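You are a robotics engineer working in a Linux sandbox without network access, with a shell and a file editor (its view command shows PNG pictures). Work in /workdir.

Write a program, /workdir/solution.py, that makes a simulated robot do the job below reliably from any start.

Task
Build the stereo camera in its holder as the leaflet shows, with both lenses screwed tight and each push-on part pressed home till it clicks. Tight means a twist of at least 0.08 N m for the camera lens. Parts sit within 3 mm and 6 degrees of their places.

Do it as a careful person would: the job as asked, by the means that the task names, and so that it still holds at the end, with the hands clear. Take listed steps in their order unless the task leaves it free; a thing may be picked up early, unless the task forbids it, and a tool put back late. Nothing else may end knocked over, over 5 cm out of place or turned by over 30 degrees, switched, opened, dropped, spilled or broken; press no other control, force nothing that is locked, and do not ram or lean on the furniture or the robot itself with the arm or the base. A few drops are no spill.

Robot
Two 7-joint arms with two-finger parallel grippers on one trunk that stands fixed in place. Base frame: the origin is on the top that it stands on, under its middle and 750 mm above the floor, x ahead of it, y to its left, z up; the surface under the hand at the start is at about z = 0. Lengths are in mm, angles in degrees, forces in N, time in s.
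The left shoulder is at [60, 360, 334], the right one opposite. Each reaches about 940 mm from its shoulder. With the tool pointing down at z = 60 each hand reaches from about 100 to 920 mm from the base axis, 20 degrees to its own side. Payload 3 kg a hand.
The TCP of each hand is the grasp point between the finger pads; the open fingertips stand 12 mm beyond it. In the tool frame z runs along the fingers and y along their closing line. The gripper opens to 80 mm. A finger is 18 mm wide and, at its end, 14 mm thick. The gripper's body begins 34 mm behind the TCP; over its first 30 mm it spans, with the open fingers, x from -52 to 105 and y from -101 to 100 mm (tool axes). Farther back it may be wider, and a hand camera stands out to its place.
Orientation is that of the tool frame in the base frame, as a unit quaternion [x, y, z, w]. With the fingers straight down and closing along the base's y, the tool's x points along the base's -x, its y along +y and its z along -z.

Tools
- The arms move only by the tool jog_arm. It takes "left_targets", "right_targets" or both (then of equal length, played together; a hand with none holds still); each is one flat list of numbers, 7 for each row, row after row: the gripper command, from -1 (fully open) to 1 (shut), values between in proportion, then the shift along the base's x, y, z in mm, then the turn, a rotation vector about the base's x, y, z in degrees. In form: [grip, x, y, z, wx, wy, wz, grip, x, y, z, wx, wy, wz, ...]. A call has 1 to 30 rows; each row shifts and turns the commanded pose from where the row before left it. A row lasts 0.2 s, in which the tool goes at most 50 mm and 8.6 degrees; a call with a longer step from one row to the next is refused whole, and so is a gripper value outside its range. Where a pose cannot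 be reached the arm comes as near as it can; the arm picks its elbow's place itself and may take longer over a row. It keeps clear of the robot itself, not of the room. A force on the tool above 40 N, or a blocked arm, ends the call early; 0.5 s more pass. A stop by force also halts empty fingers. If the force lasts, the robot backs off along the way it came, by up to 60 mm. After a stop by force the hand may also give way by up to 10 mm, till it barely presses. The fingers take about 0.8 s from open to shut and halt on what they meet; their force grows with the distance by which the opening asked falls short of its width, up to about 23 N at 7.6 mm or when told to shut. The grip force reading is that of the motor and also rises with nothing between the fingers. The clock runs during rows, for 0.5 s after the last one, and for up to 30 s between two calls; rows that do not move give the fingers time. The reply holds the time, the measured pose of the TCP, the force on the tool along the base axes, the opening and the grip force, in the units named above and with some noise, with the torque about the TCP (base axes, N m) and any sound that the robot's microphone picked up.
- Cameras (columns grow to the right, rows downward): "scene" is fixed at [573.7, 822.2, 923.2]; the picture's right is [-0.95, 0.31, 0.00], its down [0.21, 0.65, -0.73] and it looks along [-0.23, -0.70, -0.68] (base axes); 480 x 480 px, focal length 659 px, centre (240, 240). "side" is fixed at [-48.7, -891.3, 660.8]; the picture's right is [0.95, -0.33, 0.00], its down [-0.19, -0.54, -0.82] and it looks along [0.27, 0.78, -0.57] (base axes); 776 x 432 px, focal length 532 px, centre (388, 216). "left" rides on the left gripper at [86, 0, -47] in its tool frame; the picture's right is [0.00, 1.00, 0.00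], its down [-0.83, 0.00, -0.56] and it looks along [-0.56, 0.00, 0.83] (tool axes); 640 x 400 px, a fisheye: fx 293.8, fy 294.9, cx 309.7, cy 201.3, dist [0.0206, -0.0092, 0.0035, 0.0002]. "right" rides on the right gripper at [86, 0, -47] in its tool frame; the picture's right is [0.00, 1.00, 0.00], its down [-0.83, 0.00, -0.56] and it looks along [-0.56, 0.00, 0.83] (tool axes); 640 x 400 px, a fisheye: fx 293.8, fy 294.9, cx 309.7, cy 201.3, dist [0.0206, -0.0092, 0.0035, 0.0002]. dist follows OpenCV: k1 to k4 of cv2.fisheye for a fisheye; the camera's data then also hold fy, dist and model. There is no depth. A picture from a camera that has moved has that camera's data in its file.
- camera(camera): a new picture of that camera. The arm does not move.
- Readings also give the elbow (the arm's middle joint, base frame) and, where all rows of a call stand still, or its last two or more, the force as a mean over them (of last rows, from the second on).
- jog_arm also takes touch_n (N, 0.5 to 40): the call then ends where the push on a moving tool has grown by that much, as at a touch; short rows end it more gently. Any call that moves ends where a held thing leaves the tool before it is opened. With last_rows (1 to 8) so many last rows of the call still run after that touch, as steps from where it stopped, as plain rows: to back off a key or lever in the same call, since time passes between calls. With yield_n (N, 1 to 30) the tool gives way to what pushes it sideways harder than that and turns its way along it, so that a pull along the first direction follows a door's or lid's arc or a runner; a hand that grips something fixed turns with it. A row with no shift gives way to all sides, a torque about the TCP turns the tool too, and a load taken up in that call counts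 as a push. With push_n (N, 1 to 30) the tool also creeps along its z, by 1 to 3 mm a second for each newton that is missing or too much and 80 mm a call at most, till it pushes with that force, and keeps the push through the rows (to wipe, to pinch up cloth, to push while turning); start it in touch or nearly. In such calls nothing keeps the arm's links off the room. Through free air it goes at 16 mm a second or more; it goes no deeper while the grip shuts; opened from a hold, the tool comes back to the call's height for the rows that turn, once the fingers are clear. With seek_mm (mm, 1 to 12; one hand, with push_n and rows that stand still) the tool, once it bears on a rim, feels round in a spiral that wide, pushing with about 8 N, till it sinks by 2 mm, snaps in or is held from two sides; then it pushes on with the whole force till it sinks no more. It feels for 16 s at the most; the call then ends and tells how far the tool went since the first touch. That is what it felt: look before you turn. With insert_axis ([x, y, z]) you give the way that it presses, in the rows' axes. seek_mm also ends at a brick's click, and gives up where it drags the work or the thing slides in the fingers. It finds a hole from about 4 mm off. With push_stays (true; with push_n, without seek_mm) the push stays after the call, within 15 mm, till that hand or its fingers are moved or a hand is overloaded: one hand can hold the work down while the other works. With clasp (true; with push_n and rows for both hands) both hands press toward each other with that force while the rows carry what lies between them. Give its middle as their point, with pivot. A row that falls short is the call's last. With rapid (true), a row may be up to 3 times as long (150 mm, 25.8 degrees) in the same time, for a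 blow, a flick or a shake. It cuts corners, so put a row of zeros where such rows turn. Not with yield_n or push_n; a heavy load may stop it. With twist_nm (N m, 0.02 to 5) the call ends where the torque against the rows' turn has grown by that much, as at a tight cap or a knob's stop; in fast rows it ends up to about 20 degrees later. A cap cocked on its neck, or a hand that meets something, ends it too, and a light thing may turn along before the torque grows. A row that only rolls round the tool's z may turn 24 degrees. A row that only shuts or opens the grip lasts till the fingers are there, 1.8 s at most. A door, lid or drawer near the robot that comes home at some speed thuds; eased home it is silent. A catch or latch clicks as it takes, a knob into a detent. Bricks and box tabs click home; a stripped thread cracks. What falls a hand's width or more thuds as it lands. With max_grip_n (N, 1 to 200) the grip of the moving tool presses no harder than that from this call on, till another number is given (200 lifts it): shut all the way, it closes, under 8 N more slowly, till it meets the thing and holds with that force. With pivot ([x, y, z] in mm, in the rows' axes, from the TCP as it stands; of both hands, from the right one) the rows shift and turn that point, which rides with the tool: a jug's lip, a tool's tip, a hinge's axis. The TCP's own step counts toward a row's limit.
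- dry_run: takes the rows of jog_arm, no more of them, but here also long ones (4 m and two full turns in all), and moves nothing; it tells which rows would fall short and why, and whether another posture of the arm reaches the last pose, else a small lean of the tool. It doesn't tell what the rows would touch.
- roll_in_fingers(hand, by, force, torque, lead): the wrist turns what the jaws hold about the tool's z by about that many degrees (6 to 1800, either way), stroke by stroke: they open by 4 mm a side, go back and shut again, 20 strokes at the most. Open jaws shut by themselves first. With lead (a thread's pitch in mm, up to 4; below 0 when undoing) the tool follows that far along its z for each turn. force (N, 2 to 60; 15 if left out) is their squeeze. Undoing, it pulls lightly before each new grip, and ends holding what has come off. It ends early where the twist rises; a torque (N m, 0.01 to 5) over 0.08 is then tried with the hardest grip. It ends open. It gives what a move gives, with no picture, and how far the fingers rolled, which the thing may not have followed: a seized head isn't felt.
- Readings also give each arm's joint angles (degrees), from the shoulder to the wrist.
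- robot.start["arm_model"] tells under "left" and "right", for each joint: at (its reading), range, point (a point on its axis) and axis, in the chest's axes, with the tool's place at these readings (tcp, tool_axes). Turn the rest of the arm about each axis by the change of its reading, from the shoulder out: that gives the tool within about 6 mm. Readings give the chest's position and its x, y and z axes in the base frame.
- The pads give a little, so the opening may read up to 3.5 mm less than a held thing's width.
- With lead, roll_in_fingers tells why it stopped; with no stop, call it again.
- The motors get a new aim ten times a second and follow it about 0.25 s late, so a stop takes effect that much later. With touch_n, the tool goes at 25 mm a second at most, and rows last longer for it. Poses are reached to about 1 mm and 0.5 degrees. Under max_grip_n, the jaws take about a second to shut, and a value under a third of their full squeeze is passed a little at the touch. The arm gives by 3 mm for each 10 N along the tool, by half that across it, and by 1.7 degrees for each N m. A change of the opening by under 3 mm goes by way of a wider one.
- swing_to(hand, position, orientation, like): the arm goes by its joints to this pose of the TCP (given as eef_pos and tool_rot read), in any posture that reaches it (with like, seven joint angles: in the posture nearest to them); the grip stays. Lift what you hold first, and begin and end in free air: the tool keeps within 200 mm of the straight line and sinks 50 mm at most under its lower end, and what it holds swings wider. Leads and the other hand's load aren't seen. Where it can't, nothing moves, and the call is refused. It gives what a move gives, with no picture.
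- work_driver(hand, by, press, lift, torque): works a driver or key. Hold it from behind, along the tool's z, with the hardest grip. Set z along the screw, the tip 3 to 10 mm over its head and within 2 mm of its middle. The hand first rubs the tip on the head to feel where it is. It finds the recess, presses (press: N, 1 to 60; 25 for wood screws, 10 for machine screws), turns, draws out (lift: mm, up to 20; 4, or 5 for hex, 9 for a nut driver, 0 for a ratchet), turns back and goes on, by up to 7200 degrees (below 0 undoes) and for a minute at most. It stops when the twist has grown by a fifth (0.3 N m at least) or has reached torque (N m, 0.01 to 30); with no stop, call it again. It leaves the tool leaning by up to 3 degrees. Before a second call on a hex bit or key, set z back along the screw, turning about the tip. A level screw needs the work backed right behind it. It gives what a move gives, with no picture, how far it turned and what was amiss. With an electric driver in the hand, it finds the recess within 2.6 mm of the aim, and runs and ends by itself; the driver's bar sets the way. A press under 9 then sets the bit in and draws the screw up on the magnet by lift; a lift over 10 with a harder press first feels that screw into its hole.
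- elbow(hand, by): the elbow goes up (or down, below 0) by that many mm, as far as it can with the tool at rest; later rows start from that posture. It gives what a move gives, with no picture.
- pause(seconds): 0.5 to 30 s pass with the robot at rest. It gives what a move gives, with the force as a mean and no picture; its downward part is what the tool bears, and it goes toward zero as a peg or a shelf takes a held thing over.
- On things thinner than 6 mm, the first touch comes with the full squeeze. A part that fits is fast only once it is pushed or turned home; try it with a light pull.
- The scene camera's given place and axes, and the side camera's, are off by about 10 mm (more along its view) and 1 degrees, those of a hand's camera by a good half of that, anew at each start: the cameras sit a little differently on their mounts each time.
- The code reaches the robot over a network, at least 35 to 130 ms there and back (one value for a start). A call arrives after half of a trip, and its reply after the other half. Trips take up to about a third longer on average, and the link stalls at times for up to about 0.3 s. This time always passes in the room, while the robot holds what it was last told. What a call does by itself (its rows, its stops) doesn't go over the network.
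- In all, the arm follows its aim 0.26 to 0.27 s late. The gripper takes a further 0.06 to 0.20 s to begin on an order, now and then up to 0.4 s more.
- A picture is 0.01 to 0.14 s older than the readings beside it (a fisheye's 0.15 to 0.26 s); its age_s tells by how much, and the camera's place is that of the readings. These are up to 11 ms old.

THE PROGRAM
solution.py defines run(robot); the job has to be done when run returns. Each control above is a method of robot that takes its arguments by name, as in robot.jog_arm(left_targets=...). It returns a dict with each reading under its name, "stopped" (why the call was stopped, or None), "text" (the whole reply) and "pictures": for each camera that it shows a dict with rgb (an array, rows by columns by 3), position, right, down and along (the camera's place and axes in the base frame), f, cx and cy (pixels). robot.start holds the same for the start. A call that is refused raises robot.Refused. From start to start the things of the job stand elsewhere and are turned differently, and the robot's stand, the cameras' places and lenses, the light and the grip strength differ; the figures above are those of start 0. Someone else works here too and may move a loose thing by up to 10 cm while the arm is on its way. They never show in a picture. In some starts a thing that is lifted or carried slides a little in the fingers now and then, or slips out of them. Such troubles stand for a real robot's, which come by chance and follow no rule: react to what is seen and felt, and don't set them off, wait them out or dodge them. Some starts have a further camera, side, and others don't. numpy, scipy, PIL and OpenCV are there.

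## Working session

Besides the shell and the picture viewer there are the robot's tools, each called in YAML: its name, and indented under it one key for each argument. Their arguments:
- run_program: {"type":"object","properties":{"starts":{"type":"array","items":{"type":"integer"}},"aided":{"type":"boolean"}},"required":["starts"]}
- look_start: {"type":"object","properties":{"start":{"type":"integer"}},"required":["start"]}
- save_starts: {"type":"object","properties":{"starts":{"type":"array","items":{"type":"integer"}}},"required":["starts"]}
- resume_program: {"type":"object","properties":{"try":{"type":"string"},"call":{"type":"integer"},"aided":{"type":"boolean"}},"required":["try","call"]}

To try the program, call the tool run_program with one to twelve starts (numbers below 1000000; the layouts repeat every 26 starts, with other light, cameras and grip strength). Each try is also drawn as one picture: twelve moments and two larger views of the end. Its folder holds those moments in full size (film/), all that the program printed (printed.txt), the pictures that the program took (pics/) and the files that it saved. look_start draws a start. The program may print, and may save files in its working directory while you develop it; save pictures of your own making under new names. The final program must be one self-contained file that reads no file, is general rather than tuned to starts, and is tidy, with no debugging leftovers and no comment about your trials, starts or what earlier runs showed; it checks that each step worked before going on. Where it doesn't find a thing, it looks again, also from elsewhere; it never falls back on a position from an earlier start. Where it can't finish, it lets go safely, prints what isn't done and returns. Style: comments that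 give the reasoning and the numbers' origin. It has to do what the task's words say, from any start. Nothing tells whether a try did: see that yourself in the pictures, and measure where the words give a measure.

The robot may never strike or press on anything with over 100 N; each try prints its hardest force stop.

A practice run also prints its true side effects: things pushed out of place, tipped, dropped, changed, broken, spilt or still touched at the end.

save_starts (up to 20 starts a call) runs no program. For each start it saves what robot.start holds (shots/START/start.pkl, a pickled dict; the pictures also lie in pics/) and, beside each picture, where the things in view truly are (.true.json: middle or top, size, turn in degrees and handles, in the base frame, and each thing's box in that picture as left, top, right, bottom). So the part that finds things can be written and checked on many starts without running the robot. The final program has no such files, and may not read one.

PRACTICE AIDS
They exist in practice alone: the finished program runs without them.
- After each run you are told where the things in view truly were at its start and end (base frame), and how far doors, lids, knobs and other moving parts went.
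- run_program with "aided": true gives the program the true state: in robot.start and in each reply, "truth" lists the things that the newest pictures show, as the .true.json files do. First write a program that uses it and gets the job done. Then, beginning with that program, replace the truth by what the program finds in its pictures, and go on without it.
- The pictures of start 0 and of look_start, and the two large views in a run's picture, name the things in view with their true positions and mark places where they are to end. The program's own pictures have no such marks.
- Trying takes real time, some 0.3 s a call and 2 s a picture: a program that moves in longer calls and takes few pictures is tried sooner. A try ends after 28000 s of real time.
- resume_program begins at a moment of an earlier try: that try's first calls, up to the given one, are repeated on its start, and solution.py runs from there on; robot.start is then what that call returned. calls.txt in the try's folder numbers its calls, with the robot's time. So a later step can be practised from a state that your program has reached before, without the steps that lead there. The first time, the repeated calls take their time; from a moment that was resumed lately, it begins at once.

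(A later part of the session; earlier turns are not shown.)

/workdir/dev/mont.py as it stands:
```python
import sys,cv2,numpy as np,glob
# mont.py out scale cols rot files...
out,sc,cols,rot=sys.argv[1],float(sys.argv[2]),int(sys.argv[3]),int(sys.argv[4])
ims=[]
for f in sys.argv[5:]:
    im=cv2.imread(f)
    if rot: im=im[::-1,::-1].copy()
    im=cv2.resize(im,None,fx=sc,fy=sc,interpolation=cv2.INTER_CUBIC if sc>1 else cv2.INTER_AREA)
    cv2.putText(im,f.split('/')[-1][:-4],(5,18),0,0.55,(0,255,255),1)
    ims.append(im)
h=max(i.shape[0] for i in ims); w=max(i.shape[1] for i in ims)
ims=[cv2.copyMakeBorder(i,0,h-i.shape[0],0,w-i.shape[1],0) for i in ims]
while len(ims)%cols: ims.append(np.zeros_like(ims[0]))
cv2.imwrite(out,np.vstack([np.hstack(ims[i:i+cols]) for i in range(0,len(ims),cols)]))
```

```bash
cd /workdir; cat $(ls -d runs/* | tail -1)/printed.txt | cut -c1-1500
```

```text
/workdir/runs/004_start0 ['.link', 'solution.py', 'printed.txt', 'pics'] ['Refused', 'start']
go 3.6 [ 2.5  0.3 -0.1] [0. 0. 0.] [-0.1, 0.5, -0.6]
 pause 4.8 [2.9 0.4 0.3] [0. 0. 0.] [-0.6, 0.9, 0.2]
 pause 5.9 [2.9 0.4 0.2] [0. 0. 0.] [0.3, 0.1, -0.7]
 pause 6.9 [2.9 0.4 0.2] [0. 0. 0.] [-0.5, -0.5, -0.1]
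 zero 7.9 [2.9 0.4 0.2] [0. 0. 0.] [0.5, -0.2, -0.6]
 again 8.7 [-0.2 -0.3 -0.2] [0.   0.   0.11] [-0.3, 0.5, 1.1]
 again 9.6 [-0.2 -0.3 -0.2] [0. 0. 0.] [0.1, 0.4, 0.3]
 again 10.4 [0.2 0.6 0.8] [0. 0. 0.] [0.0, -0.2, -0.1]
go 12.0 [-2.6  3.1  2.5] [-0.28  0.16 -0.2 ] [0.2, 0.6, 0.6]
 pause 13.1 [-2.5  3.1  2.3] [-0.06  0.22 -0.34] [-0.2, 0.9, -0.7]
 pause 14.1 [-2.5  3.1  2.4] [-0.06  0.22 -0.34] [0.5, -0.4, 0.2]
 pause 15.2 [-2.5  3.1  2.4] [-0.06  0.22 -0.34] [-0.4, 1.5, 0.3]
 zero 16.2 [-2.5  3.1  2.4] [-0.06  0.22 -0.34] [0.0, -0.2, -0.3]
 again 17.0 [ 0.5  0.5 -2.2] [-0.17  0.19  0.27] [-0.6, 0.3, 0.2]
 again 17.8 [ 0.8 -1.5  0.3] [ 0.12 -0.44  0.13] [-0.4, -0.3, -0.7]
 again 18.6 [ 0.3 -0.4 -0.9] [-0.06  0.22 -0.34] [-0.2, -0.4, 0.1]
go 20.8 [0.5 0.6 0.7] [-0.14 -0.08  0.2 ] [-0.1, 0.1, 1.3]
 pause 21.9 [0.5 0.6 0.3] [-0.03 -0.11  0.2 ] [-0.2, -0.5, 0.0]
 pause 23.0 [0.5 0.6 0.3] [-0.14 -0.08  0.2 ] [0.2, -0.3, -0.6]
 pause 24.1 [0.5 0.6 0.3] [-0.14 -0.08  0.2 ] [0.4, 0.3, -0.5]
 zero 25.1 [0.5 0.6 0.3] [-0.14 -0.08  0.2 ] [-0.2, 0.4, 0.3]
 again 25.9 [ 0.1 -0.1  0.1] [-0.03 -0.11  0.2 ] [-0.9, -0.2, 0.5]
 again 26.7 [ 0.1 -0.2  0. ] [ 0.01  0.47 -0.27] [0.3, -0.6, -0.1]
 again 27.5 [-0.5 -1.  -0.1] [ 0.41 -0.23  0.2 ] [0.8, -0.4, -0.2]
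zeros4 30.5 [-0.2  1.1 -1.9] [ 0.   -0.23 -0.23] [-0.1, -1.0, 0.6]
 pause 31.6 [-0.3  1.1 -1.9] [ 0.   -0.23 -0.23] [0.6, 0.1, 0.0]
zeros4 34.6 [-0.6 -2.1  2.2] [0.   0.   0.02] [0.2, 0.2, 0.0]
 pause 35.7 [-0.6 -2.1  2.2] [0.   0.   0.02] [1.3, -0.9, -0.3]
zeros4 38.7 [-0.1  1.1  0.5] [-0.14 -0.08 -0.02] [0.1, 0.1, -0.4]
 pause 40.0 [-0.1  1.1  0.6] [-0.14 -0.08 -0.02] [-0.1, -0.8, -1.4]
[0.3, 0, 0] [ 0.7 -0.6 -0.2] [ 0.7 -0.6 -0.2]
[0.3, 0, 0] [ 0.  -0.1  0. ] [ 0.7 -0.7 -0.2]
[0.3, 0, 0] [0. 0. 0.] [ 0.7 -0.7 -0.2]
[0, 0.5, 0] [ 1.5  0.7 -1.2] [ 2.2  0.  -1.4]
[0, 0.5, 0] [-0.8  1.2  0.3] [ 1.4  1.2 -1.1]
[0, 1, 0] [0.5 1.  0. ] [ 1.9  2.2 -1.1]
[0, 0, -1] [0.  0.  0.1] [ 1.9  2.2 -1. ]
[-2, 0, 0] [-1.6  0.6 -1.6] [ 0.3  2.8 -2.6]
[0, 0, -20] [  0.5   0.9 -21.2] [  0.8   3.7 -23.8]
[0, 0, -20] [ -1.3   0.  -18.9] [ -0.5   3.7 -42.7]
time: 48.0
left_eef_pos: [249.4, 4.8, 107.9]
left_tool_rot: [0.259, 0.966, 0.0, 0.001]
left_contact_force: [0.3, 0.4, -0.7]
left_moment: [-0.04, -0.04, 0.02]
left_grip_width: 79.7
left_grip_force: 0.1
left_joint angles: [43.5, 3.6, 17.8, 155.8, -3.1, 20.7, 34.2]
left_elbow: [113.8, 274.3, 644.5]
right_eef_pos: [335.4, -520.4, 305.1]
right_tool_rot: [-0.001, 1.0, 0.0, 0.0]
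right_contact_force: [1.0, 0.8, -0.3]
right_moment: [0.0, 0.03, 0.02]
right_grip_width: 79.7
right_grip_force: 0.0
right_joint angles: [-34.5, -41.1, 4.2, 160.1, 3.1, 61.0, -32.9]
right_elbow: [-56.6, -271.6, 627.4]
left joints allow a turn about the tool's z of: [240.0, -80.0]
chest position: [-0.1, -0.1, 334.0]
chest axes: [[1.0, 0.0, 0.0], [0.0, 1.0, 0.0], [0.0, 0.0, 1.0]]
{'stopped': None, 'text': 'left hand would fall short: row 1 (row 1: the arm would meet the other arm; short by 475.0 mm and 0.0 degrees; no clear posture reaches the last pose from here)', 'left hand would fall short': 'row 1 (row 1: the arm would meet the other arm; short by 475.0 mm and 0.0 degrees; no clear posture reaches the last pose from here)', 'pictures': {}}
left hand would fall short: row 1 (row 1: the arm would meet the robot's body; short by 1.0 mm and 35.0 degrees; another posture of the arm reaches the last pose)
every row is in reach
left hand would fall short: row 1 (row 1: the arm would meet the robot's body; short by 19.0 mm and 0.0 degrees; no clear posture reaches the last pose from here; it does with the tool turned by [-4.0, 14.0, 0.0] degrees about the base axes)
-0.5 60.1 0.0 1.2999999999999972
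0 40.0 0.0 1.1000000000000014
0.5 20.0 0.0 1.3000000000000043
0.9 4.0 0.1 1.0999999999999943
1 0.0 17.8 1.2000000000000028
-1 80.1 0.0 1.6000000000000014
```

```bash
cd /workdir; cat > dev/base.py <<'E'
import numpy as np, cv2, math, time, pickle
from scipy.spatial.transform import Rotation as Rot
np.set_printoptions(suppress=True, precision=2, linewidth=200)
DOWN = Rot.from_quat([0,1,0,0])
def down(yaw=0., pitch=0.):
    return Rot.from_euler('z',yaw,degrees=True)*Rot.from_euler('y',-pitch,degrees=True)*DOWN
LOG=[]
class Arm:
    def __init__(s, robot, name):
        s.r=robot; s.n=name; s.last=robot.start; s.g=-1.
        s.cp=s.pos; s.cr=s.rot
    @property
    def pos(s): return np.array(s.last[s.n+'_eef_pos'],float)
    @property
    def rot(s): return Rot.from_quat(s.last[s.n+'_tool_rot'])
    @property
    def force(s): return np.array(s.last[s.n+'_contact_force'],float)
    @property
    def width(s): return s.last[s.n+'_grip_width']
    def jog(s, rows, **kw):
        s.last=s.r.jog_arm(**{s.n+'_targets':[float(v) for r in rows for v in r]}, **kw)
        for r in rows:
            s.cp=s.cp+np.array(r[1:4]); s.cr=Rot.from_rotvec(r[4:7],degrees=True)*s.cr
        if s.last['stopped'] or 'push_n' in kw or 'yield_n' in kw:
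            print('STOP',s.last['stopped']); s.cp=s.pos; s.cr=s.rot
        return s.last
    def go(s,p,R=None,step=40.,rstep=8.,tail=1,**kw):
        d=np.array(p,float)-s.cp
        w=np.degrees((R*s.cr.inv()).as_rotvec()) if R is not None else np.zeros(3)
        n=max(1,int(np.ceil(max(np.linalg.norm(d)/step,np.linalg.norm(w)/rstep))))
        rows=[[s.g,*(d/n),*(w/n)]]*n+[[s.g,0,0,0,0,0,0]]*tail
        for i in range(0,len(rows),30):
            s.jog(rows[i:i+30],**kw)
        return s.last
    def grip(s,w,**kw):
        s.g=1-w/40.
        return s.jog([[s.g,0,0,0,0,0,0]],**kw)
    def pic(s,tag=''):
        r=s.r.camera(camera=s.n); s.last=r; p=dict(r['pictures'][s.n]); p.update(hand=s.n,tcp=s.pos,quat=s.rot.as_quat(),width=s.width,tag=tag,joints=r[s.n+'_joint angles'])
        LOG.append(p); pickle.dump(LOG,open('log.pkl','wb'))
        return p
    def view(s,target,h,yaw,pitch=0,off=20):
        "camera h above target, looking off degrees from the vertical"
        R=down(yaw,pitch); a=np.radians(yaw)
        c=np.array(target,float)+np.array([-np.cos(a),-np.sin(a),0])*h*np.tan(np.radians(off))+[0,0,h]
        s.go(c-R.apply([86,0,-47]),R,tail=2)
        print('view',target,h,yaw,pitch,s.pos-s.cp)
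        return s.pic()
E
cat dev/base.py > solution.py; cat >> solution.py <<'E'
def run(robot):
    L=Arm(robot,'left'); R=Arm(robot,'right')
    L.go([430,0,400],down())
    L.go([380,0,250],down())
    H=[262,-65,15]
    L.view(H,250,0,-15,15)
    L.view(H,150,0,-15,10)
    L.view(H,140,0,0,35)
    L.view(H,150,-45,-10,20)
    L.view(H,150,-90,-10,20)
    L.view([262,0,15],120,-90,0,25)
    L.view([250,-130,15],120,-90,0,25)
    L.view(H,160,-135,-10,20)
    L.view(H,160,-45,-10,20)
    L.view(H,160,40,-10,20)
    L.view([272,20,15],120,0,0,25)
    L.view([226,110,10],120,0,0,30)
    L.view([226,110,10],110,-60,0,35)
    L.view([93,113,10],120,-120,0,25)
    L.view([93,113,10],100,-170,0,40)
    L.view([226,110,10],200,-120,0,25)
    L.view([180,200,10],200,-170,0,25)
    L.view([142,258,17],110,-170,0,35)
    L.view([226,110,10],200,-90,0,25)
    L.view([330,150,10],120,-90,0,25)
    L.view([330,150,10],110,0,0,30)
    L.view([425,150,10],110,0,0,35)
    L.view([415,0,43],120,0,0,30)
    L.view([411,-52,43],170,-30,-15,10)
    L.go([330,250,300],down())
    R.go([380,-330,250],down())
    R.view([400,-380,20],200,0,-10,20)
    R.view([440,-330,20],130,0,0,40)
    R.view([425,-460,20],130,0,0,40)
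    R.view([425,-460,20],140,30,-15,10)
    R.view([440,-330,20],160,-30,-15,10)
    R.view([310,-290,10],130,60,0,25)
    R.view([310,-290,10],120,110,0,35)
    R.view(H,160,90,-10,20)
    R.view(H,160,45,-10,20)
    R.view(H,160,0,-10,20)
    R.view(H,160,-30,-10,20)
E
```

```text
(no output)
```

run_program:
  starts: [0]

```text
start 0: the program crashed; ended at 5 s after 4 calls; force stops 0; side effects: none; picture: runs/005_start0/film.png
truly, at the start (base frame, mm): heat sink middle [93.0, 113.0, 7.0], turned -83.0 degrees; image sensor middle [318.0, 108.0, 6.0], turned -102.0 degrees; lens mount middle [416.0, 123.0, 9.0], turned -89.0 degrees; image sensor middle [342.0, 186.0, 6.0], turned -89.0 degrees; lens mount middle [434.0, 181.0, 9.0], turned -98.0 degrees; tracking marker middle [430.0, -411.0, 25.0], turned -97.0 degrees; tracking marker middle [426.0, -447.0, 25.0], turned -97.0 degrees; tracking marker middle [422.0, -483.0, 25.0], turned -97.0 degrees; tracking marker middle [418.0, -519.0, 25.0], turned -97.0 degrees; processor module middle [226.0, 110.0, 10.0], turned -108.0 degrees; pattern projector middle [142.0, 258.0, 17.0], turned -117.0 degrees; camera lens middle [444.0, -297.0, 29.0], turned -97.0 degrees; camera lens middle [437.0, -357.0, 29.0], turned -97.0 degrees; camera cover middle [411.0, -52.0, 22.0], turned -95.0 degrees; lens hood middle [300.0, -329.0, 15.0], turned -84.0 degrees; work lamp middle [327.0, -252.0, 9.0], turned -98.0 degrees
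truly, at the end (base frame, mm): heat sink middle [93.0, 113.0, 7.0], turned -83.0 degrees; image sensor middle [318.0, 108.0, 6.0], turned -102.0 degrees; lens mount middle [416.0, 123.0, 9.0], turned -89.0 degrees; image sensor middle [342.0, 186.0, 6.0], turned -89.0 degrees; lens mount middle [434.0, 181.0, 9.0], turned -98.0 degrees; tracking marker middle [430.0, -411.0, 25.0], turned -97.0 degrees; tracking marker middle [426.0, -447.0, 25.0], turned -97.0 degrees; tracking marker middle [422.0, -483.0, 25.0], turned -97.0 degrees; tracking marker middle [418.0, -519.0, 25.0], turned -97.0 degrees; processor module middle [226.0, 110.0, 10.0], turned -108.0 degrees; pattern projector middle [142.0, 258.0, 17.0], turned -117.0 degrees; camera lens middle [444.0, -297.0, 29.0], turned -97.0 degrees; camera lens middle [437.0, -357.0, 29.0], turned -97.0 degrees; camera cover middle [411.0, -52.0, 22.0], turned -95.0 degrees; lens hood middle [300.0, -329.0, 15.0], turned -84.0 degrees; work lamp middle [327.0, -252.0, 9.0], turned -98.0 degrees
view [262, -65, 15] 250 0 -15 [-2.42  0.6  -0.24]
Traceback (most recent call last):
  File "solution.py", line 54, in run
    L.view(H,250,0,-15,15)
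    ~~~~~~^^^^^^^^^^^^^^^^
  File "solution.py", line 48, in view
    return s.pic()
           ~~~~~^^
  File "solution.py", line 39, in pic
    r=s.r.camera(camera=s.n); s.last=r; p=dict(r['pictures'][s.n]); p.update(hand=s.n,tcp=s.pos,quat=s.rot.as_quat(),width=s.width,tag=tag,joints=r[s.n+'_joint angles'])
                                                                                          ^^^^^
  File "solution.py", line 13, in pos
    def pos(s): return np.array(s.last[s.n+'_eef_pos'],float)
                                ~~~~~~^^^^^^^^^^^^^^^^
KeyError: 'left_eef_pos'
```

```bash
cd /workdir; sed -i "s/r=s.r.camera(camera=s.n); s.last=r; p=/r=s.r.camera(camera=s.n); p=/; s/joints=r\[/truth=r.get('truth'),joints=s.last[/" dev/base.py solution.py; cat > dev/last.sh <<'E'
#!/bin/bash
ls -d /workdir/runs/* | tail -1
E
chmod +x dev/last.sh
```

```text
(no output)
```

run_program:
  starts: [0]
  aided: true

```text
start 0: the program ran to its end; ended at 89 s after 74 calls; force stops 0; side effects: none; picture: runs/006_start0/film.png
truly, at the start (base frame, mm): heat sink middle [93.0, 113.0, 7.0], turned -83.0 degrees; image sensor middle [318.0, 108.0, 6.0], turned -102.0 degrees; lens mount middle [416.0, 123.0, 9.0], turned -89.0 degrees; image sensor middle [342.0, 186.0, 6.0], turned -89.0 degrees; lens mount middle [434.0, 181.0, 9.0], turned -98.0 degrees; tracking marker middle [430.0, -411.0, 25.0], turned -97.0 degrees; tracking marker middle [426.0, -447.0, 25.0], turned -97.0 degrees; tracking marker middle [422.0, -483.0, 25.0], turned -97.0 degrees; tracking marker middle [418.0, -519.0, 25.0], turned -97.0 degrees; processor module middle [226.0, 110.0, 10.0], turned -108.0 degrees; pattern projector middle [142.0, 258.0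, 17.0], turned -117.0 degrees; camera lens middle [444.0, -297.0, 29.0], turned -97.0 degrees; camera lens middle [437.0, -357.0, 29.0], turned -97.0 degrees; camera cover middle [411.0, -52.0, 22.0], turned -95.0 degrees; lens hood middle [300.0, -329.0, 15.0], turned -84.0 degrees; work lamp middle [327.0, -252.0, 9.0], turned -98.0 degrees
truly, at the end (base frame, mm): heat sink middle [93.0, 113.0, 7.0], turned -83.0 degrees; image sensor middle [318.0, 108.0, 6.0], turned -102.0 degrees; lens mount middle [416.0, 123.0, 9.0], turned -89.0 degrees; image sensor middle [342.0, 186.0, 6.0], turned -89.0 degrees; lens mount middle [434.0, 181.0, 9.0], turned -98.0 degrees; tracking marker middle [430.0, -411.0, 25.0], turned -97.0 degrees; tracking marker middle [426.0, -447.0, 25.0], turned -97.0 degrees; tracking marker middle [422.0, -483.0, 25.0], turned -97.0 degrees; tracking marker middle [418.0, -519.0, 25.0], turned -97.0 degrees; processor module middle [226.0, 110.0, 10.0], turned -108.0 degrees; pattern projector middle [142.0, 258.0, 17.0], turned -117.0 degrees; camera lens middle [444.0, -297.0, 29.0], turned -97.0 degrees; camera lens middle [437.0, -357.0, 29.0], turned -97.0 degrees; camera cover middle [411.0, -52.0, 22.0], turned -95.0 degrees; lens hood middle [300.0, -329.0, 15.0], turned -84.0 degrees; work lamp middle [327.0, -252.0, 9.0], turned -98.0 degrees
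view [262, -65, 15] 250 0 -15 [-2.32  1.1  -0.54]
view [262, -65, 15] 150 0 -15 [ 0.04 -1.2   1.46]
view [262, -65, 15] 140 0 0 [-1.57 -1.8   1.9 ]
view [262, -65, 15] 150 -45 -10 [-0.51 -0.19  0.12]
view [262, -65, 15] 150 -90 -10 [-0.9   0.44  1.52]
view [262, 0, 15] 120 -90 0 [-0.2  -2.36  2.8 ]
view [250, -130, 15] 120 -90 0 [-2.8   1.74 -2.9 ]
view [262, -65, 15] 160 -135 -10 [-0.36 -0.26  0.02]
view [262, -65, 15] 160 -45 -10 [ 0.76  0.04 -0.58]
view [262, -65, 15] 160 40 -10 [-0.32  0.14  0.62]
view [272, 20, 15] 120 0 0 [-0.64  1.   -0.4 ]
view [226, 110, 10] 120 0 0 [ 0.98 -1.1   0.4 ]
view [226, 110, 10] 110 -60 0 [-0.39 -1.73  0.8 ]
view [93, 113, 10] 120 -120 0 [ 0.02  0.32 -1.3 ]
view [93, 113, 10] 100 -170 0 [-0.84 -0.54 -0.4 ]
view [226, 110, 10] 200 -120 0 [-0.63 -0.49 -0.5 ]
view [180, 200, 10] 200 -170 0 [ 22.55 -47.46   0.5 ]
view [142, 258, 17] 110 -170 0 [  75.54 -102.14   82.5 ]
view [226, 110, 10] 200 -90 0 [ 57.   -76.56  67.3 ]
view [330, 150, 10] 120 -90 0 [ 57.7  -75.26  69.4 ]
view [330, 150, 10] 110 0 0 [ 57.81 -76.8   68.5 ]
view [425, 150, 10] 110 0 0 [ 57.02 -75.9   69.5 ]
view [415, 0, 43] 120 0 0 [ 57.98 -73.8   67.  ]
view [411, -52, 43] 170 -30 -15 [ 57.25 -74.34  69.46]
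view [400, -380, 20] 200 0 -10 [-0.44 -1.4   0.22]
view [440, -330, 20] 130 0 0 [2.68 1.5  0.6 ]
view [425, -460, 20] 130 0 0 [-1.82 -1.2   0.  ]
view [425, -460, 20] 140 30 -15 [-1.13 -1.01  0.06]
view [440, -330, 20] 160 -30 -15 [-2.57  0.15  0.16]
view [310, -290, 10] 130 60 0 [-0.49  0.22  0.1 ]
view [310, -290, 10] 120 110 0 [-0.82  0.54  0.3 ]
view [262, -65, 15] 160 90 -10 [ 0.3  -1.2   0.72]
view [262, -65, 15] 160 45 -10 [-1.64 -1.24  0.32]
view [262, -65, 15] 160 0 -10 [-1.1  -1.7   0.92]
view [262, -65, 15] 160 -30 -10 [ 0.15 -0.25  0.52]
```

```bash
cd /workdir; D=$(dev/last.sh); cat $D/printed.txt | cut -c1-300; F=$(ls $D/pics/*.png | grep -v 000_); python3 dev/mont.py v/a.png 0.75 4 1 $(echo "$F" | sed -n 1,20p);  python3 dev/mont.py v/b.png 0.75 4 1 $(echo "$F" | sed -n 21,40p)
```

```text
view [262, -65, 15] 250 0 -15 [-2.32  1.1  -0.54]
view [262, -65, 15] 150 0 -15 [ 0.04 -1.2   1.46]
view [262, -65, 15] 140 0 0 [-1.57 -1.8   1.9 ]
view [262, -65, 15] 150 -45 -10 [-0.51 -0.19  0.12]
view [262, -65, 15] 150 -90 -10 [-0.9   0.44  1.52]
view [262, 0, 15] 120 -90 0 [-0.2  -2.36  2.8 ]
view [250, -130, 15] 120 -90 0 [-2.8   1.74 -2.9 ]
view [262, -65, 15] 160 -135 -10 [-0.36 -0.26  0.02]
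view [262, -65, 15] 160 -45 -10 [ 0.76  0.04 -0.58]
view [262, -65, 15] 160 40 -10 [-0.32  0.14  0.62]
view [272, 20, 15] 120 0 0 [-0.64  1.   -0.4 ]
view [226, 110, 10] 120 0 0 [ 0.98 -1.1   0.4 ]
view [226, 110, 10] 110 -60 0 [-0.39 -1.73  0.8 ]
view [93, 113, 10] 120 -120 0 [ 0.02  0.32 -1.3 ]
view [93, 113, 10] 100 -170 0 [-0.84 -0.54 -0.4 ]
view [226, 110, 10] 200 -120 0 [-0.63 -0.49 -0.5 ]
view [180, 200, 10] 200 -170 0 [ 22.55 -47.46   0.5 ]
view [142, 258, 17] 110 -170 0 [  75.54 -102.14   82.5 ]
view [226, 110, 10] 200 -90 0 [ 57.   -76.56  67.3 ]
view [330, 150, 10] 120 -90 0 [ 57.7  -75.26  69.4 ]
view [330, 150, 10] 110 0 0 [ 57.81 -76.8   68.5 ]
view [425, 150, 10] 110 0 0 [ 57.02 -75.9   69.5 ]
view [415, 0, 43] 120 0 0 [ 57.98 -73.8   67.  ]
view [411, -52, 43] 170 -30 -15 [ 57.25 -74.34  69.46]
view [400, -380, 20] 200 0 -10 [-0.44 -1.4   0.22]
view [440, -330, 20] 130 0 0 [2.68 1.5  0.6 ]
view [425, -460, 20] 130 0 0 [-1.82 -1.2   0.  ]
view [425, -460, 20] 140 30 -15 [-1.13 -1.01  0.06]
view [440, -330, 20] 160 -30 -15 [-2.57  0.15  0.16]
view [310, -290, 10] 130 60 0 [-0.49  0.22  0.1 ]
view [310, -290, 10] 120 110 0 [-0.82  0.54  0.3 ]
view [262, -65, 15] 160 90 -10 [ 0.3  -1.2   0.72]
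view [262, -65, 15] 160 45 -10 [-1.64 -1.24  0.32]
view [262, -65, 15] 160 0 -10 [-1.1  -1.7   0.92]
view [262, -65, 15] 160 -30 -10 [ 0.15 -0.25  0.52]
```

View /workdir/v/a.png

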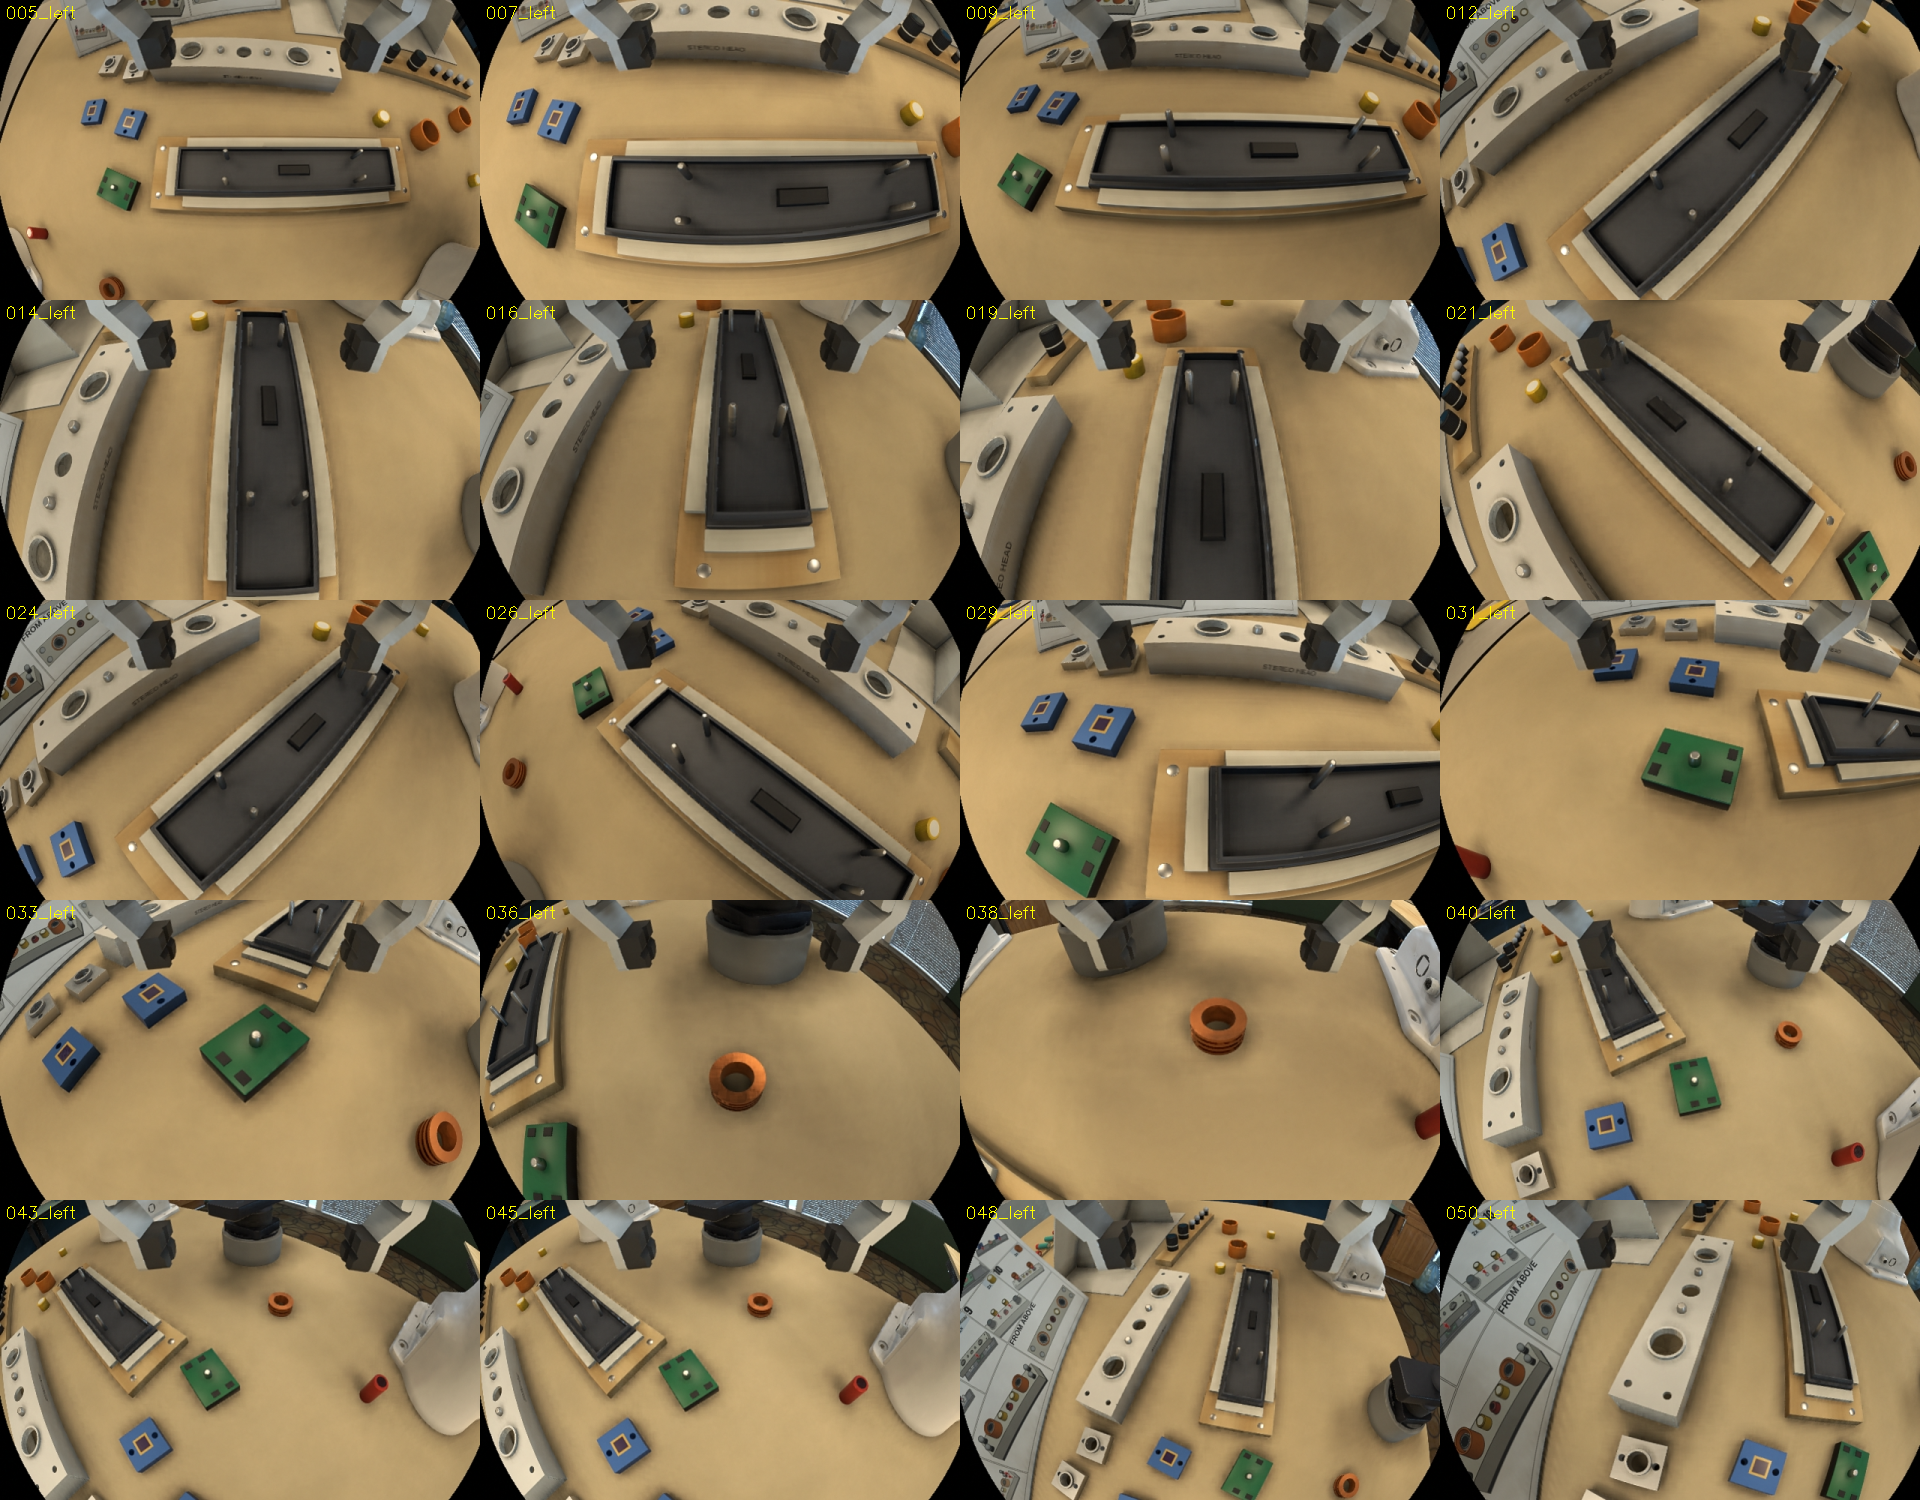

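View /workdir/v/b.png

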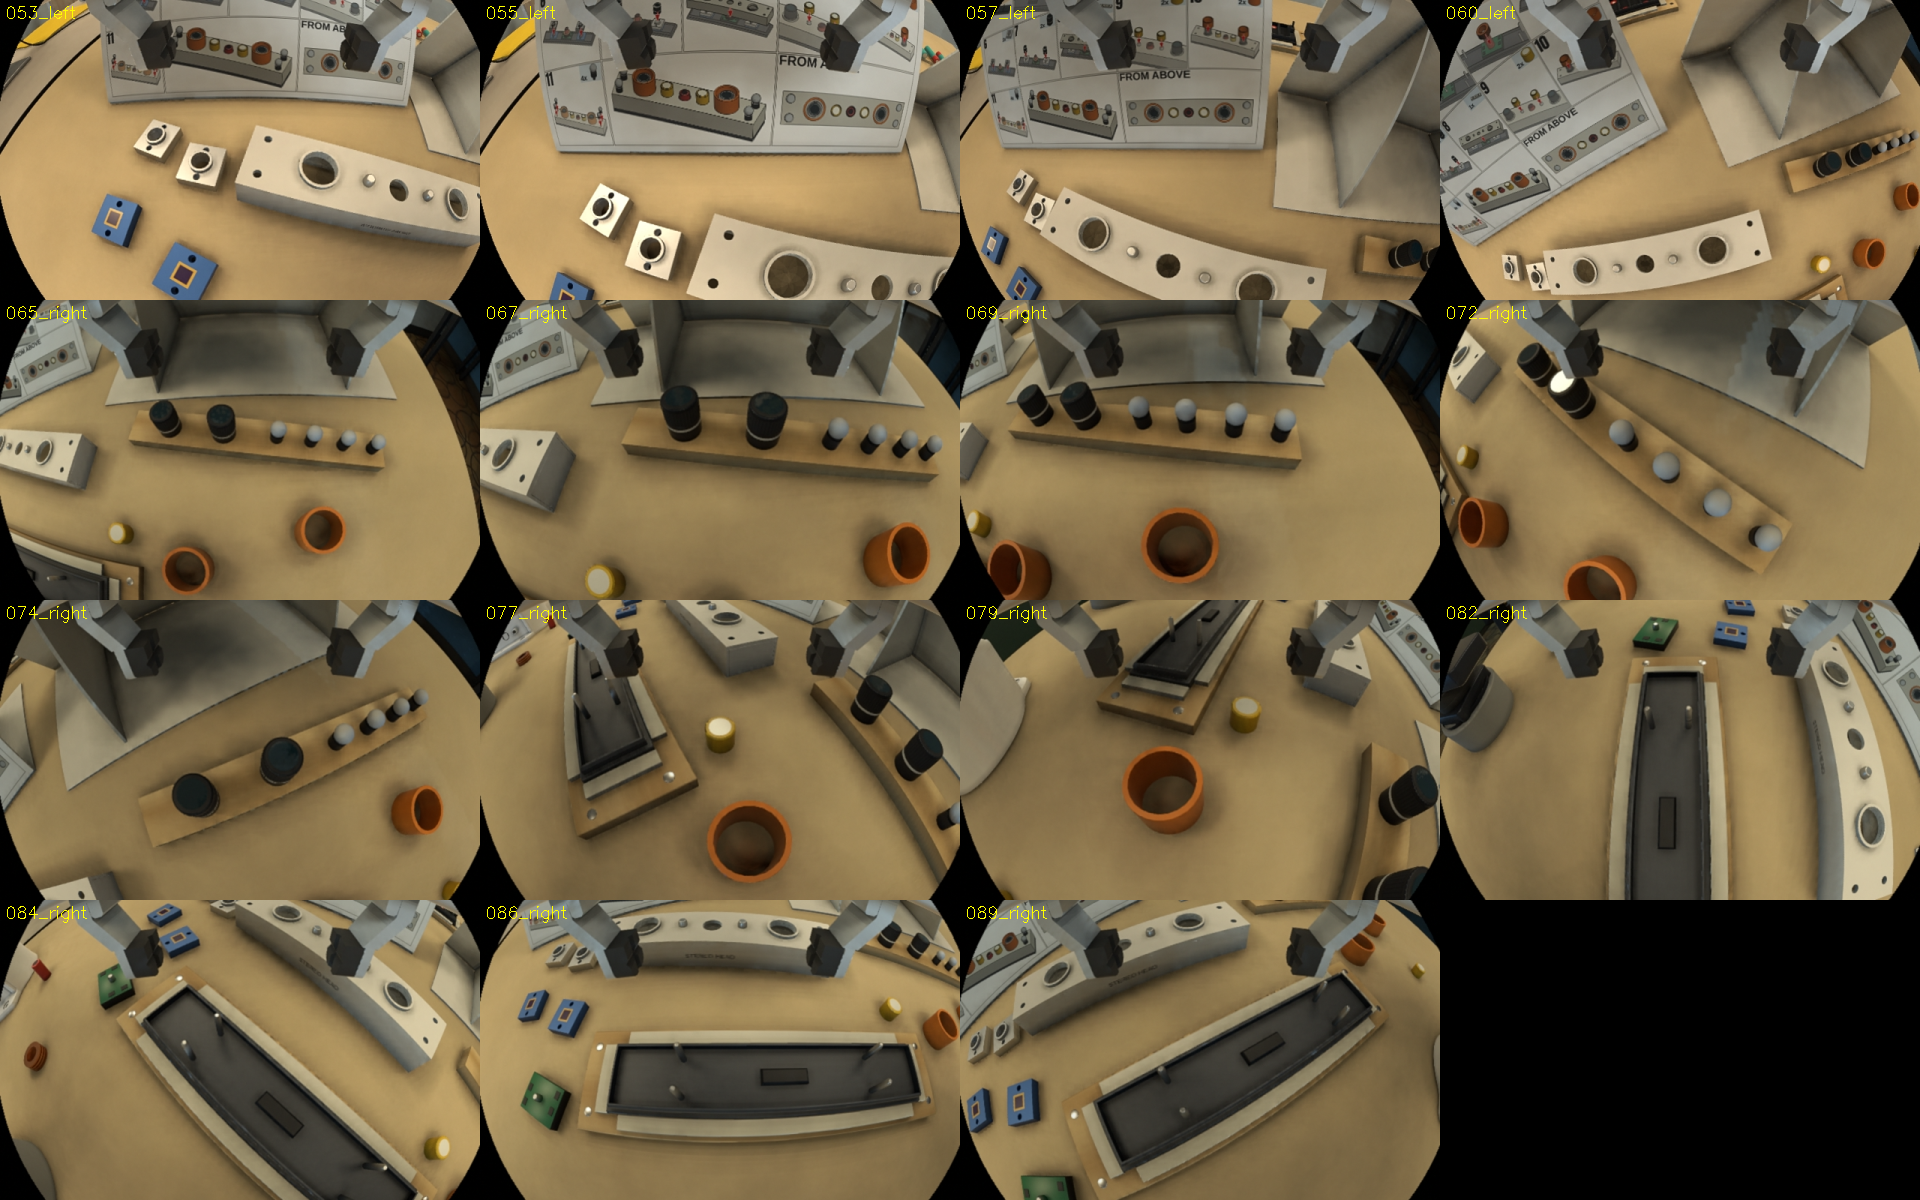

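```bash
cd /workdir; cat > dev/cam0.py <<'E'
import numpy as np, cv2, pickle
from scipy.spatial.transform import Rotation as Rot
np.set_printoptions(suppress=True, precision=3, linewidth=200)
class View:
    def __init__(s,p,mount=None):
        s.p=p; s.rgb=p['rgb']; s.hand=p.get('hand')
        M=np.array([p['right'],p['down'],p['along']]).T
        u,_,vt=np.linalg.svd(M); s.R0=u@vt; s.t0=np.array(p['position'],float)
        s.K=np.array([p['f'],p['fy']]); s.c=np.array([p['cx'],p['cy']]); s.k=np.array(p['dist'])
        s.set(np.zeros(6) if mount is None else mount)
    def set(s,m):
        s.t=s.t0+s.R0@m[:3]; s.R=s.R0@Rot.from_rotvec(m[3:6],degrees=True).as_matrix()
    def proj(s,P):
        q=(np.asarray(P)-s.t)@s.R
        r=np.hypot(q[...,0],q[...,1])+1e-9; th=np.arctan2(r,q[...,2]); t2=th*th
        d=th*(1+t2*(s.k[0]+t2*(s.k[1]+t2*(s.k[2]+t2*s.k[3]))))
        return q[...,:2]*(d/r)[...,None]*s.K+s.c
    def ray(s,uv):
        m=(np.asarray(uv,float)-s.c)/s.K; d=np.linalg.norm(m,axis=-1)+1e-9; th=d.copy()
        for _ in range(6):
            t2=th*th; th=d/(1+t2*(s.k[0]+t2*(s.k[1]+t2*(s.k[2]+t2*s.k[3]))))
        q=np.concatenate([m*(np.sin(th)/d)[...,None],np.cos(th)[...,None]],-1)
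        return q@s.R.T
    def onz(s,uv,z):
        r=s.ray(uv); return s.t+r*((z-s.t[2])/r[...,2])[...,None]
    def warp(s,o,ex,ey,w,h,res):
        a=(np.arange(int(w/res))+.5)*res-w/2; b=(np.arange(int(h/res))+.5)*res-h/2
        P=np.array(o,float)+a[None,:,None]*np.array(ex)+b[:,None,None]*np.array(ey)
        uv=s.proj(P).astype(np.float32)
        return cv2.remap(s.rgb,uv[...,0],uv[...,1],cv2.INTER_CUBIC)
E
cat > /tmp/a.py <<'E'
import sys; sys.path.insert(0,'dev')
from cam0 import *
from scipy.optimize import least_squares
log=pickle.load(open('runs/006_start0/log.pkl','rb'))
for p in log[::4]:
    v=View(p); R=Rot.from_quat(p['quat']).as_matrix()
    print(p['hand'],R.T@(v.t0-p['tcp']),(R.T@v.R0).T.ravel(),p['age_s'],p['f'],p['cx'])
sift=cv2.SIFT_create(contrastThreshold=0.02)
out={}
for hand in ('left','right'):
    V=[View(p) for p in log if p['hand']==hand]
    F=[]
    for v in V:
        g=cv2.cvtColor(cv2.resize(v.rgb,None,fx=2,fy=2,interpolation=cv2.INTER_CUBIC),cv2.COLOR_RGB2GRAY)
        k,d=sift.detectAndCompute(g,None)
        uv=(np.array([a.pt for a in k])+.5)/2-.5
        sz=np.array([a.size for a in k])
        ok=~((uv[:,1]>290)&(((uv[:,0]>70)&(uv[:,0]<215))|((uv[:,0]>395)&(uv[:,0]<555))))&(np.hypot(*(uv-v.c).T)<310)&(sz<20)
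        F.append((uv[ok],d[ok]))
    M=[]; bf=cv2.BFMatcher()
    for i in range(len(V)):
        for j in range(i):
            if np.linalg.norm(V[i].t-V[j].t)<20: continue
            m=[a for a,b in bf.knnMatch(F[i][1],F[j][1],k=2) if a.distance<0.75*b.distance]
            if len(m)>4: M.append((i,j,F[i][0][[a.queryIdx for a in m]],F[j][0][[a.trainIdx for a in m]]))
    def res(x):
        for v in V: v.set(x)
        o=[]
        for i,j,a,b in M:
            ra=V[i].ray(a+x[6:8]); rb=V[j].ray(b+x[6:8]); t=V[i].t-V[j].t
            na=np.cross(t,ra); nb=np.cross(t,rb)
            o.append(294*np.sum(na*rb,1)/np.sqrt(np.sum(na*na,1)+np.sum(nb*nb,1)))
        return np.concatenate(o+[x[6:8]*10])
    x=np.zeros(8)
    for fs in (4,1.5,.5):
        x=least_squares(res,x,loss='cauchy',f_scale=fs).x
        r=res(x); print(hand,x,len(r),(abs(r)<1).mean(),np.median(abs(r)),r[abs(r)<1.5].std())
    out[hand]=x[:6]
pickle.dump(out,open('dev/mount0.pkl','wb'))
E
python3 /tmp/a.py
```

```text
left [ 85.896   0.373 -46.684] [ 0.     1.     0.002 -0.827  0.001 -0.562 -0.562 -0.001  0.827] 0.205 293.8 309.7
left [ 86.091  -0.329 -46.502] [-0.001  1.     0.    -0.826 -0.    -0.563 -0.563 -0.001  0.826] 0.205 293.8 309.7
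left [ 86.267  -0.312 -46.464] [-0.     1.    -0.001 -0.826 -0.001 -0.563 -0.563  0.     0.826] 0.186 293.8 309.7
left [ 86.407   0.044 -46.764] [ 0.001  1.     0.    -0.826  0.001 -0.563 -0.563  0.     0.826] 0.207 293.8 309.7
left [ 85.808  -0.607 -46.836] [ 0.001  1.     0.    -0.826  0.001 -0.564 -0.564  0.     0.826] 0.185 293.8 309.7
left [ 86.165   0.483 -47.009] [ 0.     1.    -0.    -0.827  0.    -0.562 -0.562  0.     0.827] 0.211 293.8 309.7
right [ 84.654   1.38  -47.589] [ 0.002  1.     0.    -0.826  0.002 -0.563 -0.563  0.001  0.826] 0.232 293.8 309.7
right [ 85.914   1.666 -47.114] [ 0.002  1.     0.003 -0.827  0.003 -0.563 -0.563 -0.001  0.827] 0.25 293.8 309.7
right [ 83.949   0.557 -47.78 ] [ 0.001  1.     0.    -0.827  0.001 -0.562 -0.562  0.     0.827] 0.259 293.8 309.7
left [ 4.751 -5.221  5.843  0.136  0.22  -0.032 -0.019  2.701] 20386 0.1629059158245855 44.75305009182793 0.5549321660524988
left [ 5.166 -3.191  4.719 -0.118  0.182  0.023 -0.03   0.012] 20386 0.16594721867948592 44.81320451251388 0.5040614613263602
left [ 5.268 -3.03   4.56  -0.117  0.163  0.018 -0.016 -0.002] 20386 0.16599627195133915 44.831209956899485 0.5026887360213622
right [ -0.834 -11.399  16.114  -0.642  -0.157   0.636   0.032   0.069] 1643 0.1667681071211199 28.155241506106993 0.6833740872516387
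right [-0.761 -7.811 12.219 -0.543 -0.176  0.56   0.012  0.023] 1643 0.17528910529519173 28.40069685839992 0.621847926023134
right [-1.036 -3.576  6.454 -0.311 -0.112  0.281  0.002  0.007] 1643 0.18441874619598295 28.437002293168216 0.5643590507120919
```

```bash
cd /workdir; cat > /tmp/a.py <<'E'
import sys; sys.path.insert(0,'dev')
from cam0 import *
log=pickle.load(open('runs/006_start0/log.pkl','rb'))
A=np.array([[0,1,0],[-.8266,0,-.5628],[-.5628,0,.8266]]).T
for p in log:
    v=View(p); R=Rot.from_quat(p['quat']).as_matrix()
    Rt=v.R0@A.T
    print(p['hand'],p['tcp'],v.t0-Rt@[86,0,-47]-p['tcp'],np.degrees(Rot.from_matrix(Rt@R.T).as_rotvec()))
E
python3 /tmp/a.py
```

```text
left [263.6 -63.9 196.8] [-0.023  0.307 -0.377] [-0.105  0.036  0.047]
left [306.5 -66.2  98.8] [-0.124  0.368 -0.588] [-0.089 -0.036 -0.001]
left [248.4 -66.8 109.9] [-0.252  0.521 -0.479] [ 0.058  0.071 -0.007]
left [277.  -80.7 103.9] [-0.538  0.269 -0.143] [-0.013  0.012  0.077]
left [261.1 -86.5 105.3] [-0.405  0.153 -0.451] [-0.018  0.021 -0.039]
left [261.8 -32.4  90.8] [-0.407 -0.069 -0.357] [ 0.038  0.099 -0.001]
left [ 247.2 -158.3   85.1] [-0.213  0.14   0.126] [-0.032  0.023 -0.003]
left [248.7 -78.2 113.8] [-0.773  0.003 -0.41 ] [0.047 0.026 0.03 ]
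left [275.7 -77.9 113.2] [-0.445  0.012 -0.445] [ 0.008 -0.048 -0.026]
left [275.7 -53.1 114.4] [-0.274  0.473 -0.313] [-0.014  0.014 -0.073]
left [301.4  21.   87.6] [-0.201  0.195 -0.165] [ 0.005  0.014 -0.024]
left [243.7 108.9  83.4] [-0.254  0.429 -0.414] [0.007 0.057 0.053]
left [230.1 100.5  73.8] [-0.091  0.387 -0.188] [-0.028 -0.013  0.048]
left [78.  87.3 81.7] [-0.493  0.318 -0.317] [-0.033 -0.014  0.007]
left [ 90.1 112.1  62.6] [-0.686  0.492 -0.491] [0.034 0.002 0.022]
left [229.  115.8 162.5] [-1.077  0.088 -0.433] [0.012 0.013 0.007]
left [209.7 153.8 163.5] [-0.523  0.289 -0.062] [-0.034  0.057  0.046]
left [208.7 154.3 162.5] [-0.431  0.307 -0.199] [-0.019 -0.014 -0.035]
left [283.   40.7 230.3] [-0.625  0.16  -0.153] [ 0.034 -0.023  0.017]
left [387.7  44.7 152.4] [-0.601  0.121 -0.012] [ 0.01  -0.038 -0.043]
left [410.3  73.2 141.5] [-0.301  0.474 -0.048] [0.007 0.038 0.021]
left [491.   74.1 142.5] [-0.307  0.238 -0.273] [ 0.01   0.056 -0.005]
left [489.7 -73.8 183. ] [-0.383  0.476 -0.015] [0.005 0.015 0.023]
left [ 503.7 -146.8  214.8] [-0.18   0.24  -0.166] [0.001 0.069 0.035]
right [ 403.3 -381.4  159. ] [1.451 1.513 0.38 ] [ 0.001 -0.023  0.098]
right [ 419.6 -328.5  103.6] [ 0.975  1.673 -0.029] [ 0.051  0.038 -0.035]
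right [ 400.1 -461.2  103. ] [1.179 1.534 0.178] [-0.058  0.033 -0.064]
right [ 463.9 -437.9   92.4] [ 1.214  1.804 -0.056] [-0.042  0.092  0.042]
right [ 474.4 -351.2  112.5] [0.925 1.412 0.069] [-0.105  0.079  0.139]
right [ 322.2 -267.8   93.1] [0.881 1.704 0.164] [-0.054  0.087 -0.042]
right [ 308.5 -287.6   83.3] [0.95  1.826 0.047] [-0.079 -0.002 -0.01 ]
right [262.3 -47.9 114.5] [0.984 1.872 0.079] [-0.091 -0.019  0.016]
right [273.3 -53.3 114.1] [1.044 1.899 0.314] [-0.061  0.037  0.048]
right [279.2 -66.7 114.7] [1.207 1.474 0.074] [-0.079  0.06  -0.011]
right [278.  -74.4 114.3] [1.039 1.136 0.232] [-0.043 -0.022  0.015]
```

```bash
cd /workdir; cat > /tmp/a.py <<'E'
import sys; sys.path.insert(0,'dev')
from cam0 import *
log=pickle.load(open('runs/006_start0/log.pkl','rb')); m=pickle.load(open('dev/mount0.pkl','rb'))
V=[View(p,m[p['hand']]) for p in log]
o=[]
for i in (1,2,4,9):
    im=V[i].warp([255,-95,14],[0,-1,0],[-1,0,0],360,100,0.2).copy()
    for k in range(-180,180,10): cv2.line(im,(900+k*5,0),(900+k*5,12 if k%50 else 25),(255,0,0),1)
    for k in range(-50,50,10): cv2.line(im,(0,250+k*5),(12 if k%50 else 25,250+k*5),(255,0,0),1)
    o.append((255*(im/255.)**0.7).astype(np.uint8))
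cv2.imwrite('v/a.png',np.vstack(o)[:,:,::-1])
a=cv2.resize(V[10].rgb[::-1,::-1][170:400,230:640],None,fx=4.5,fy=4.5,interpolation=cv2.INTER_CUBIC)
b=cv2.resize(V[5].rgb[::-1,::-1][170:400,170:580],None,fx=4.5,fy=4.5,interpolation=cv2.INTER_CUBIC)
cv2.imwrite('v/b.png',(255*(np.vstack([a,b])[:,:,::-1]/255.)**0.6).astype(np.uint8))
E
python3 /tmp/a.py
```

```text
(no output)
```

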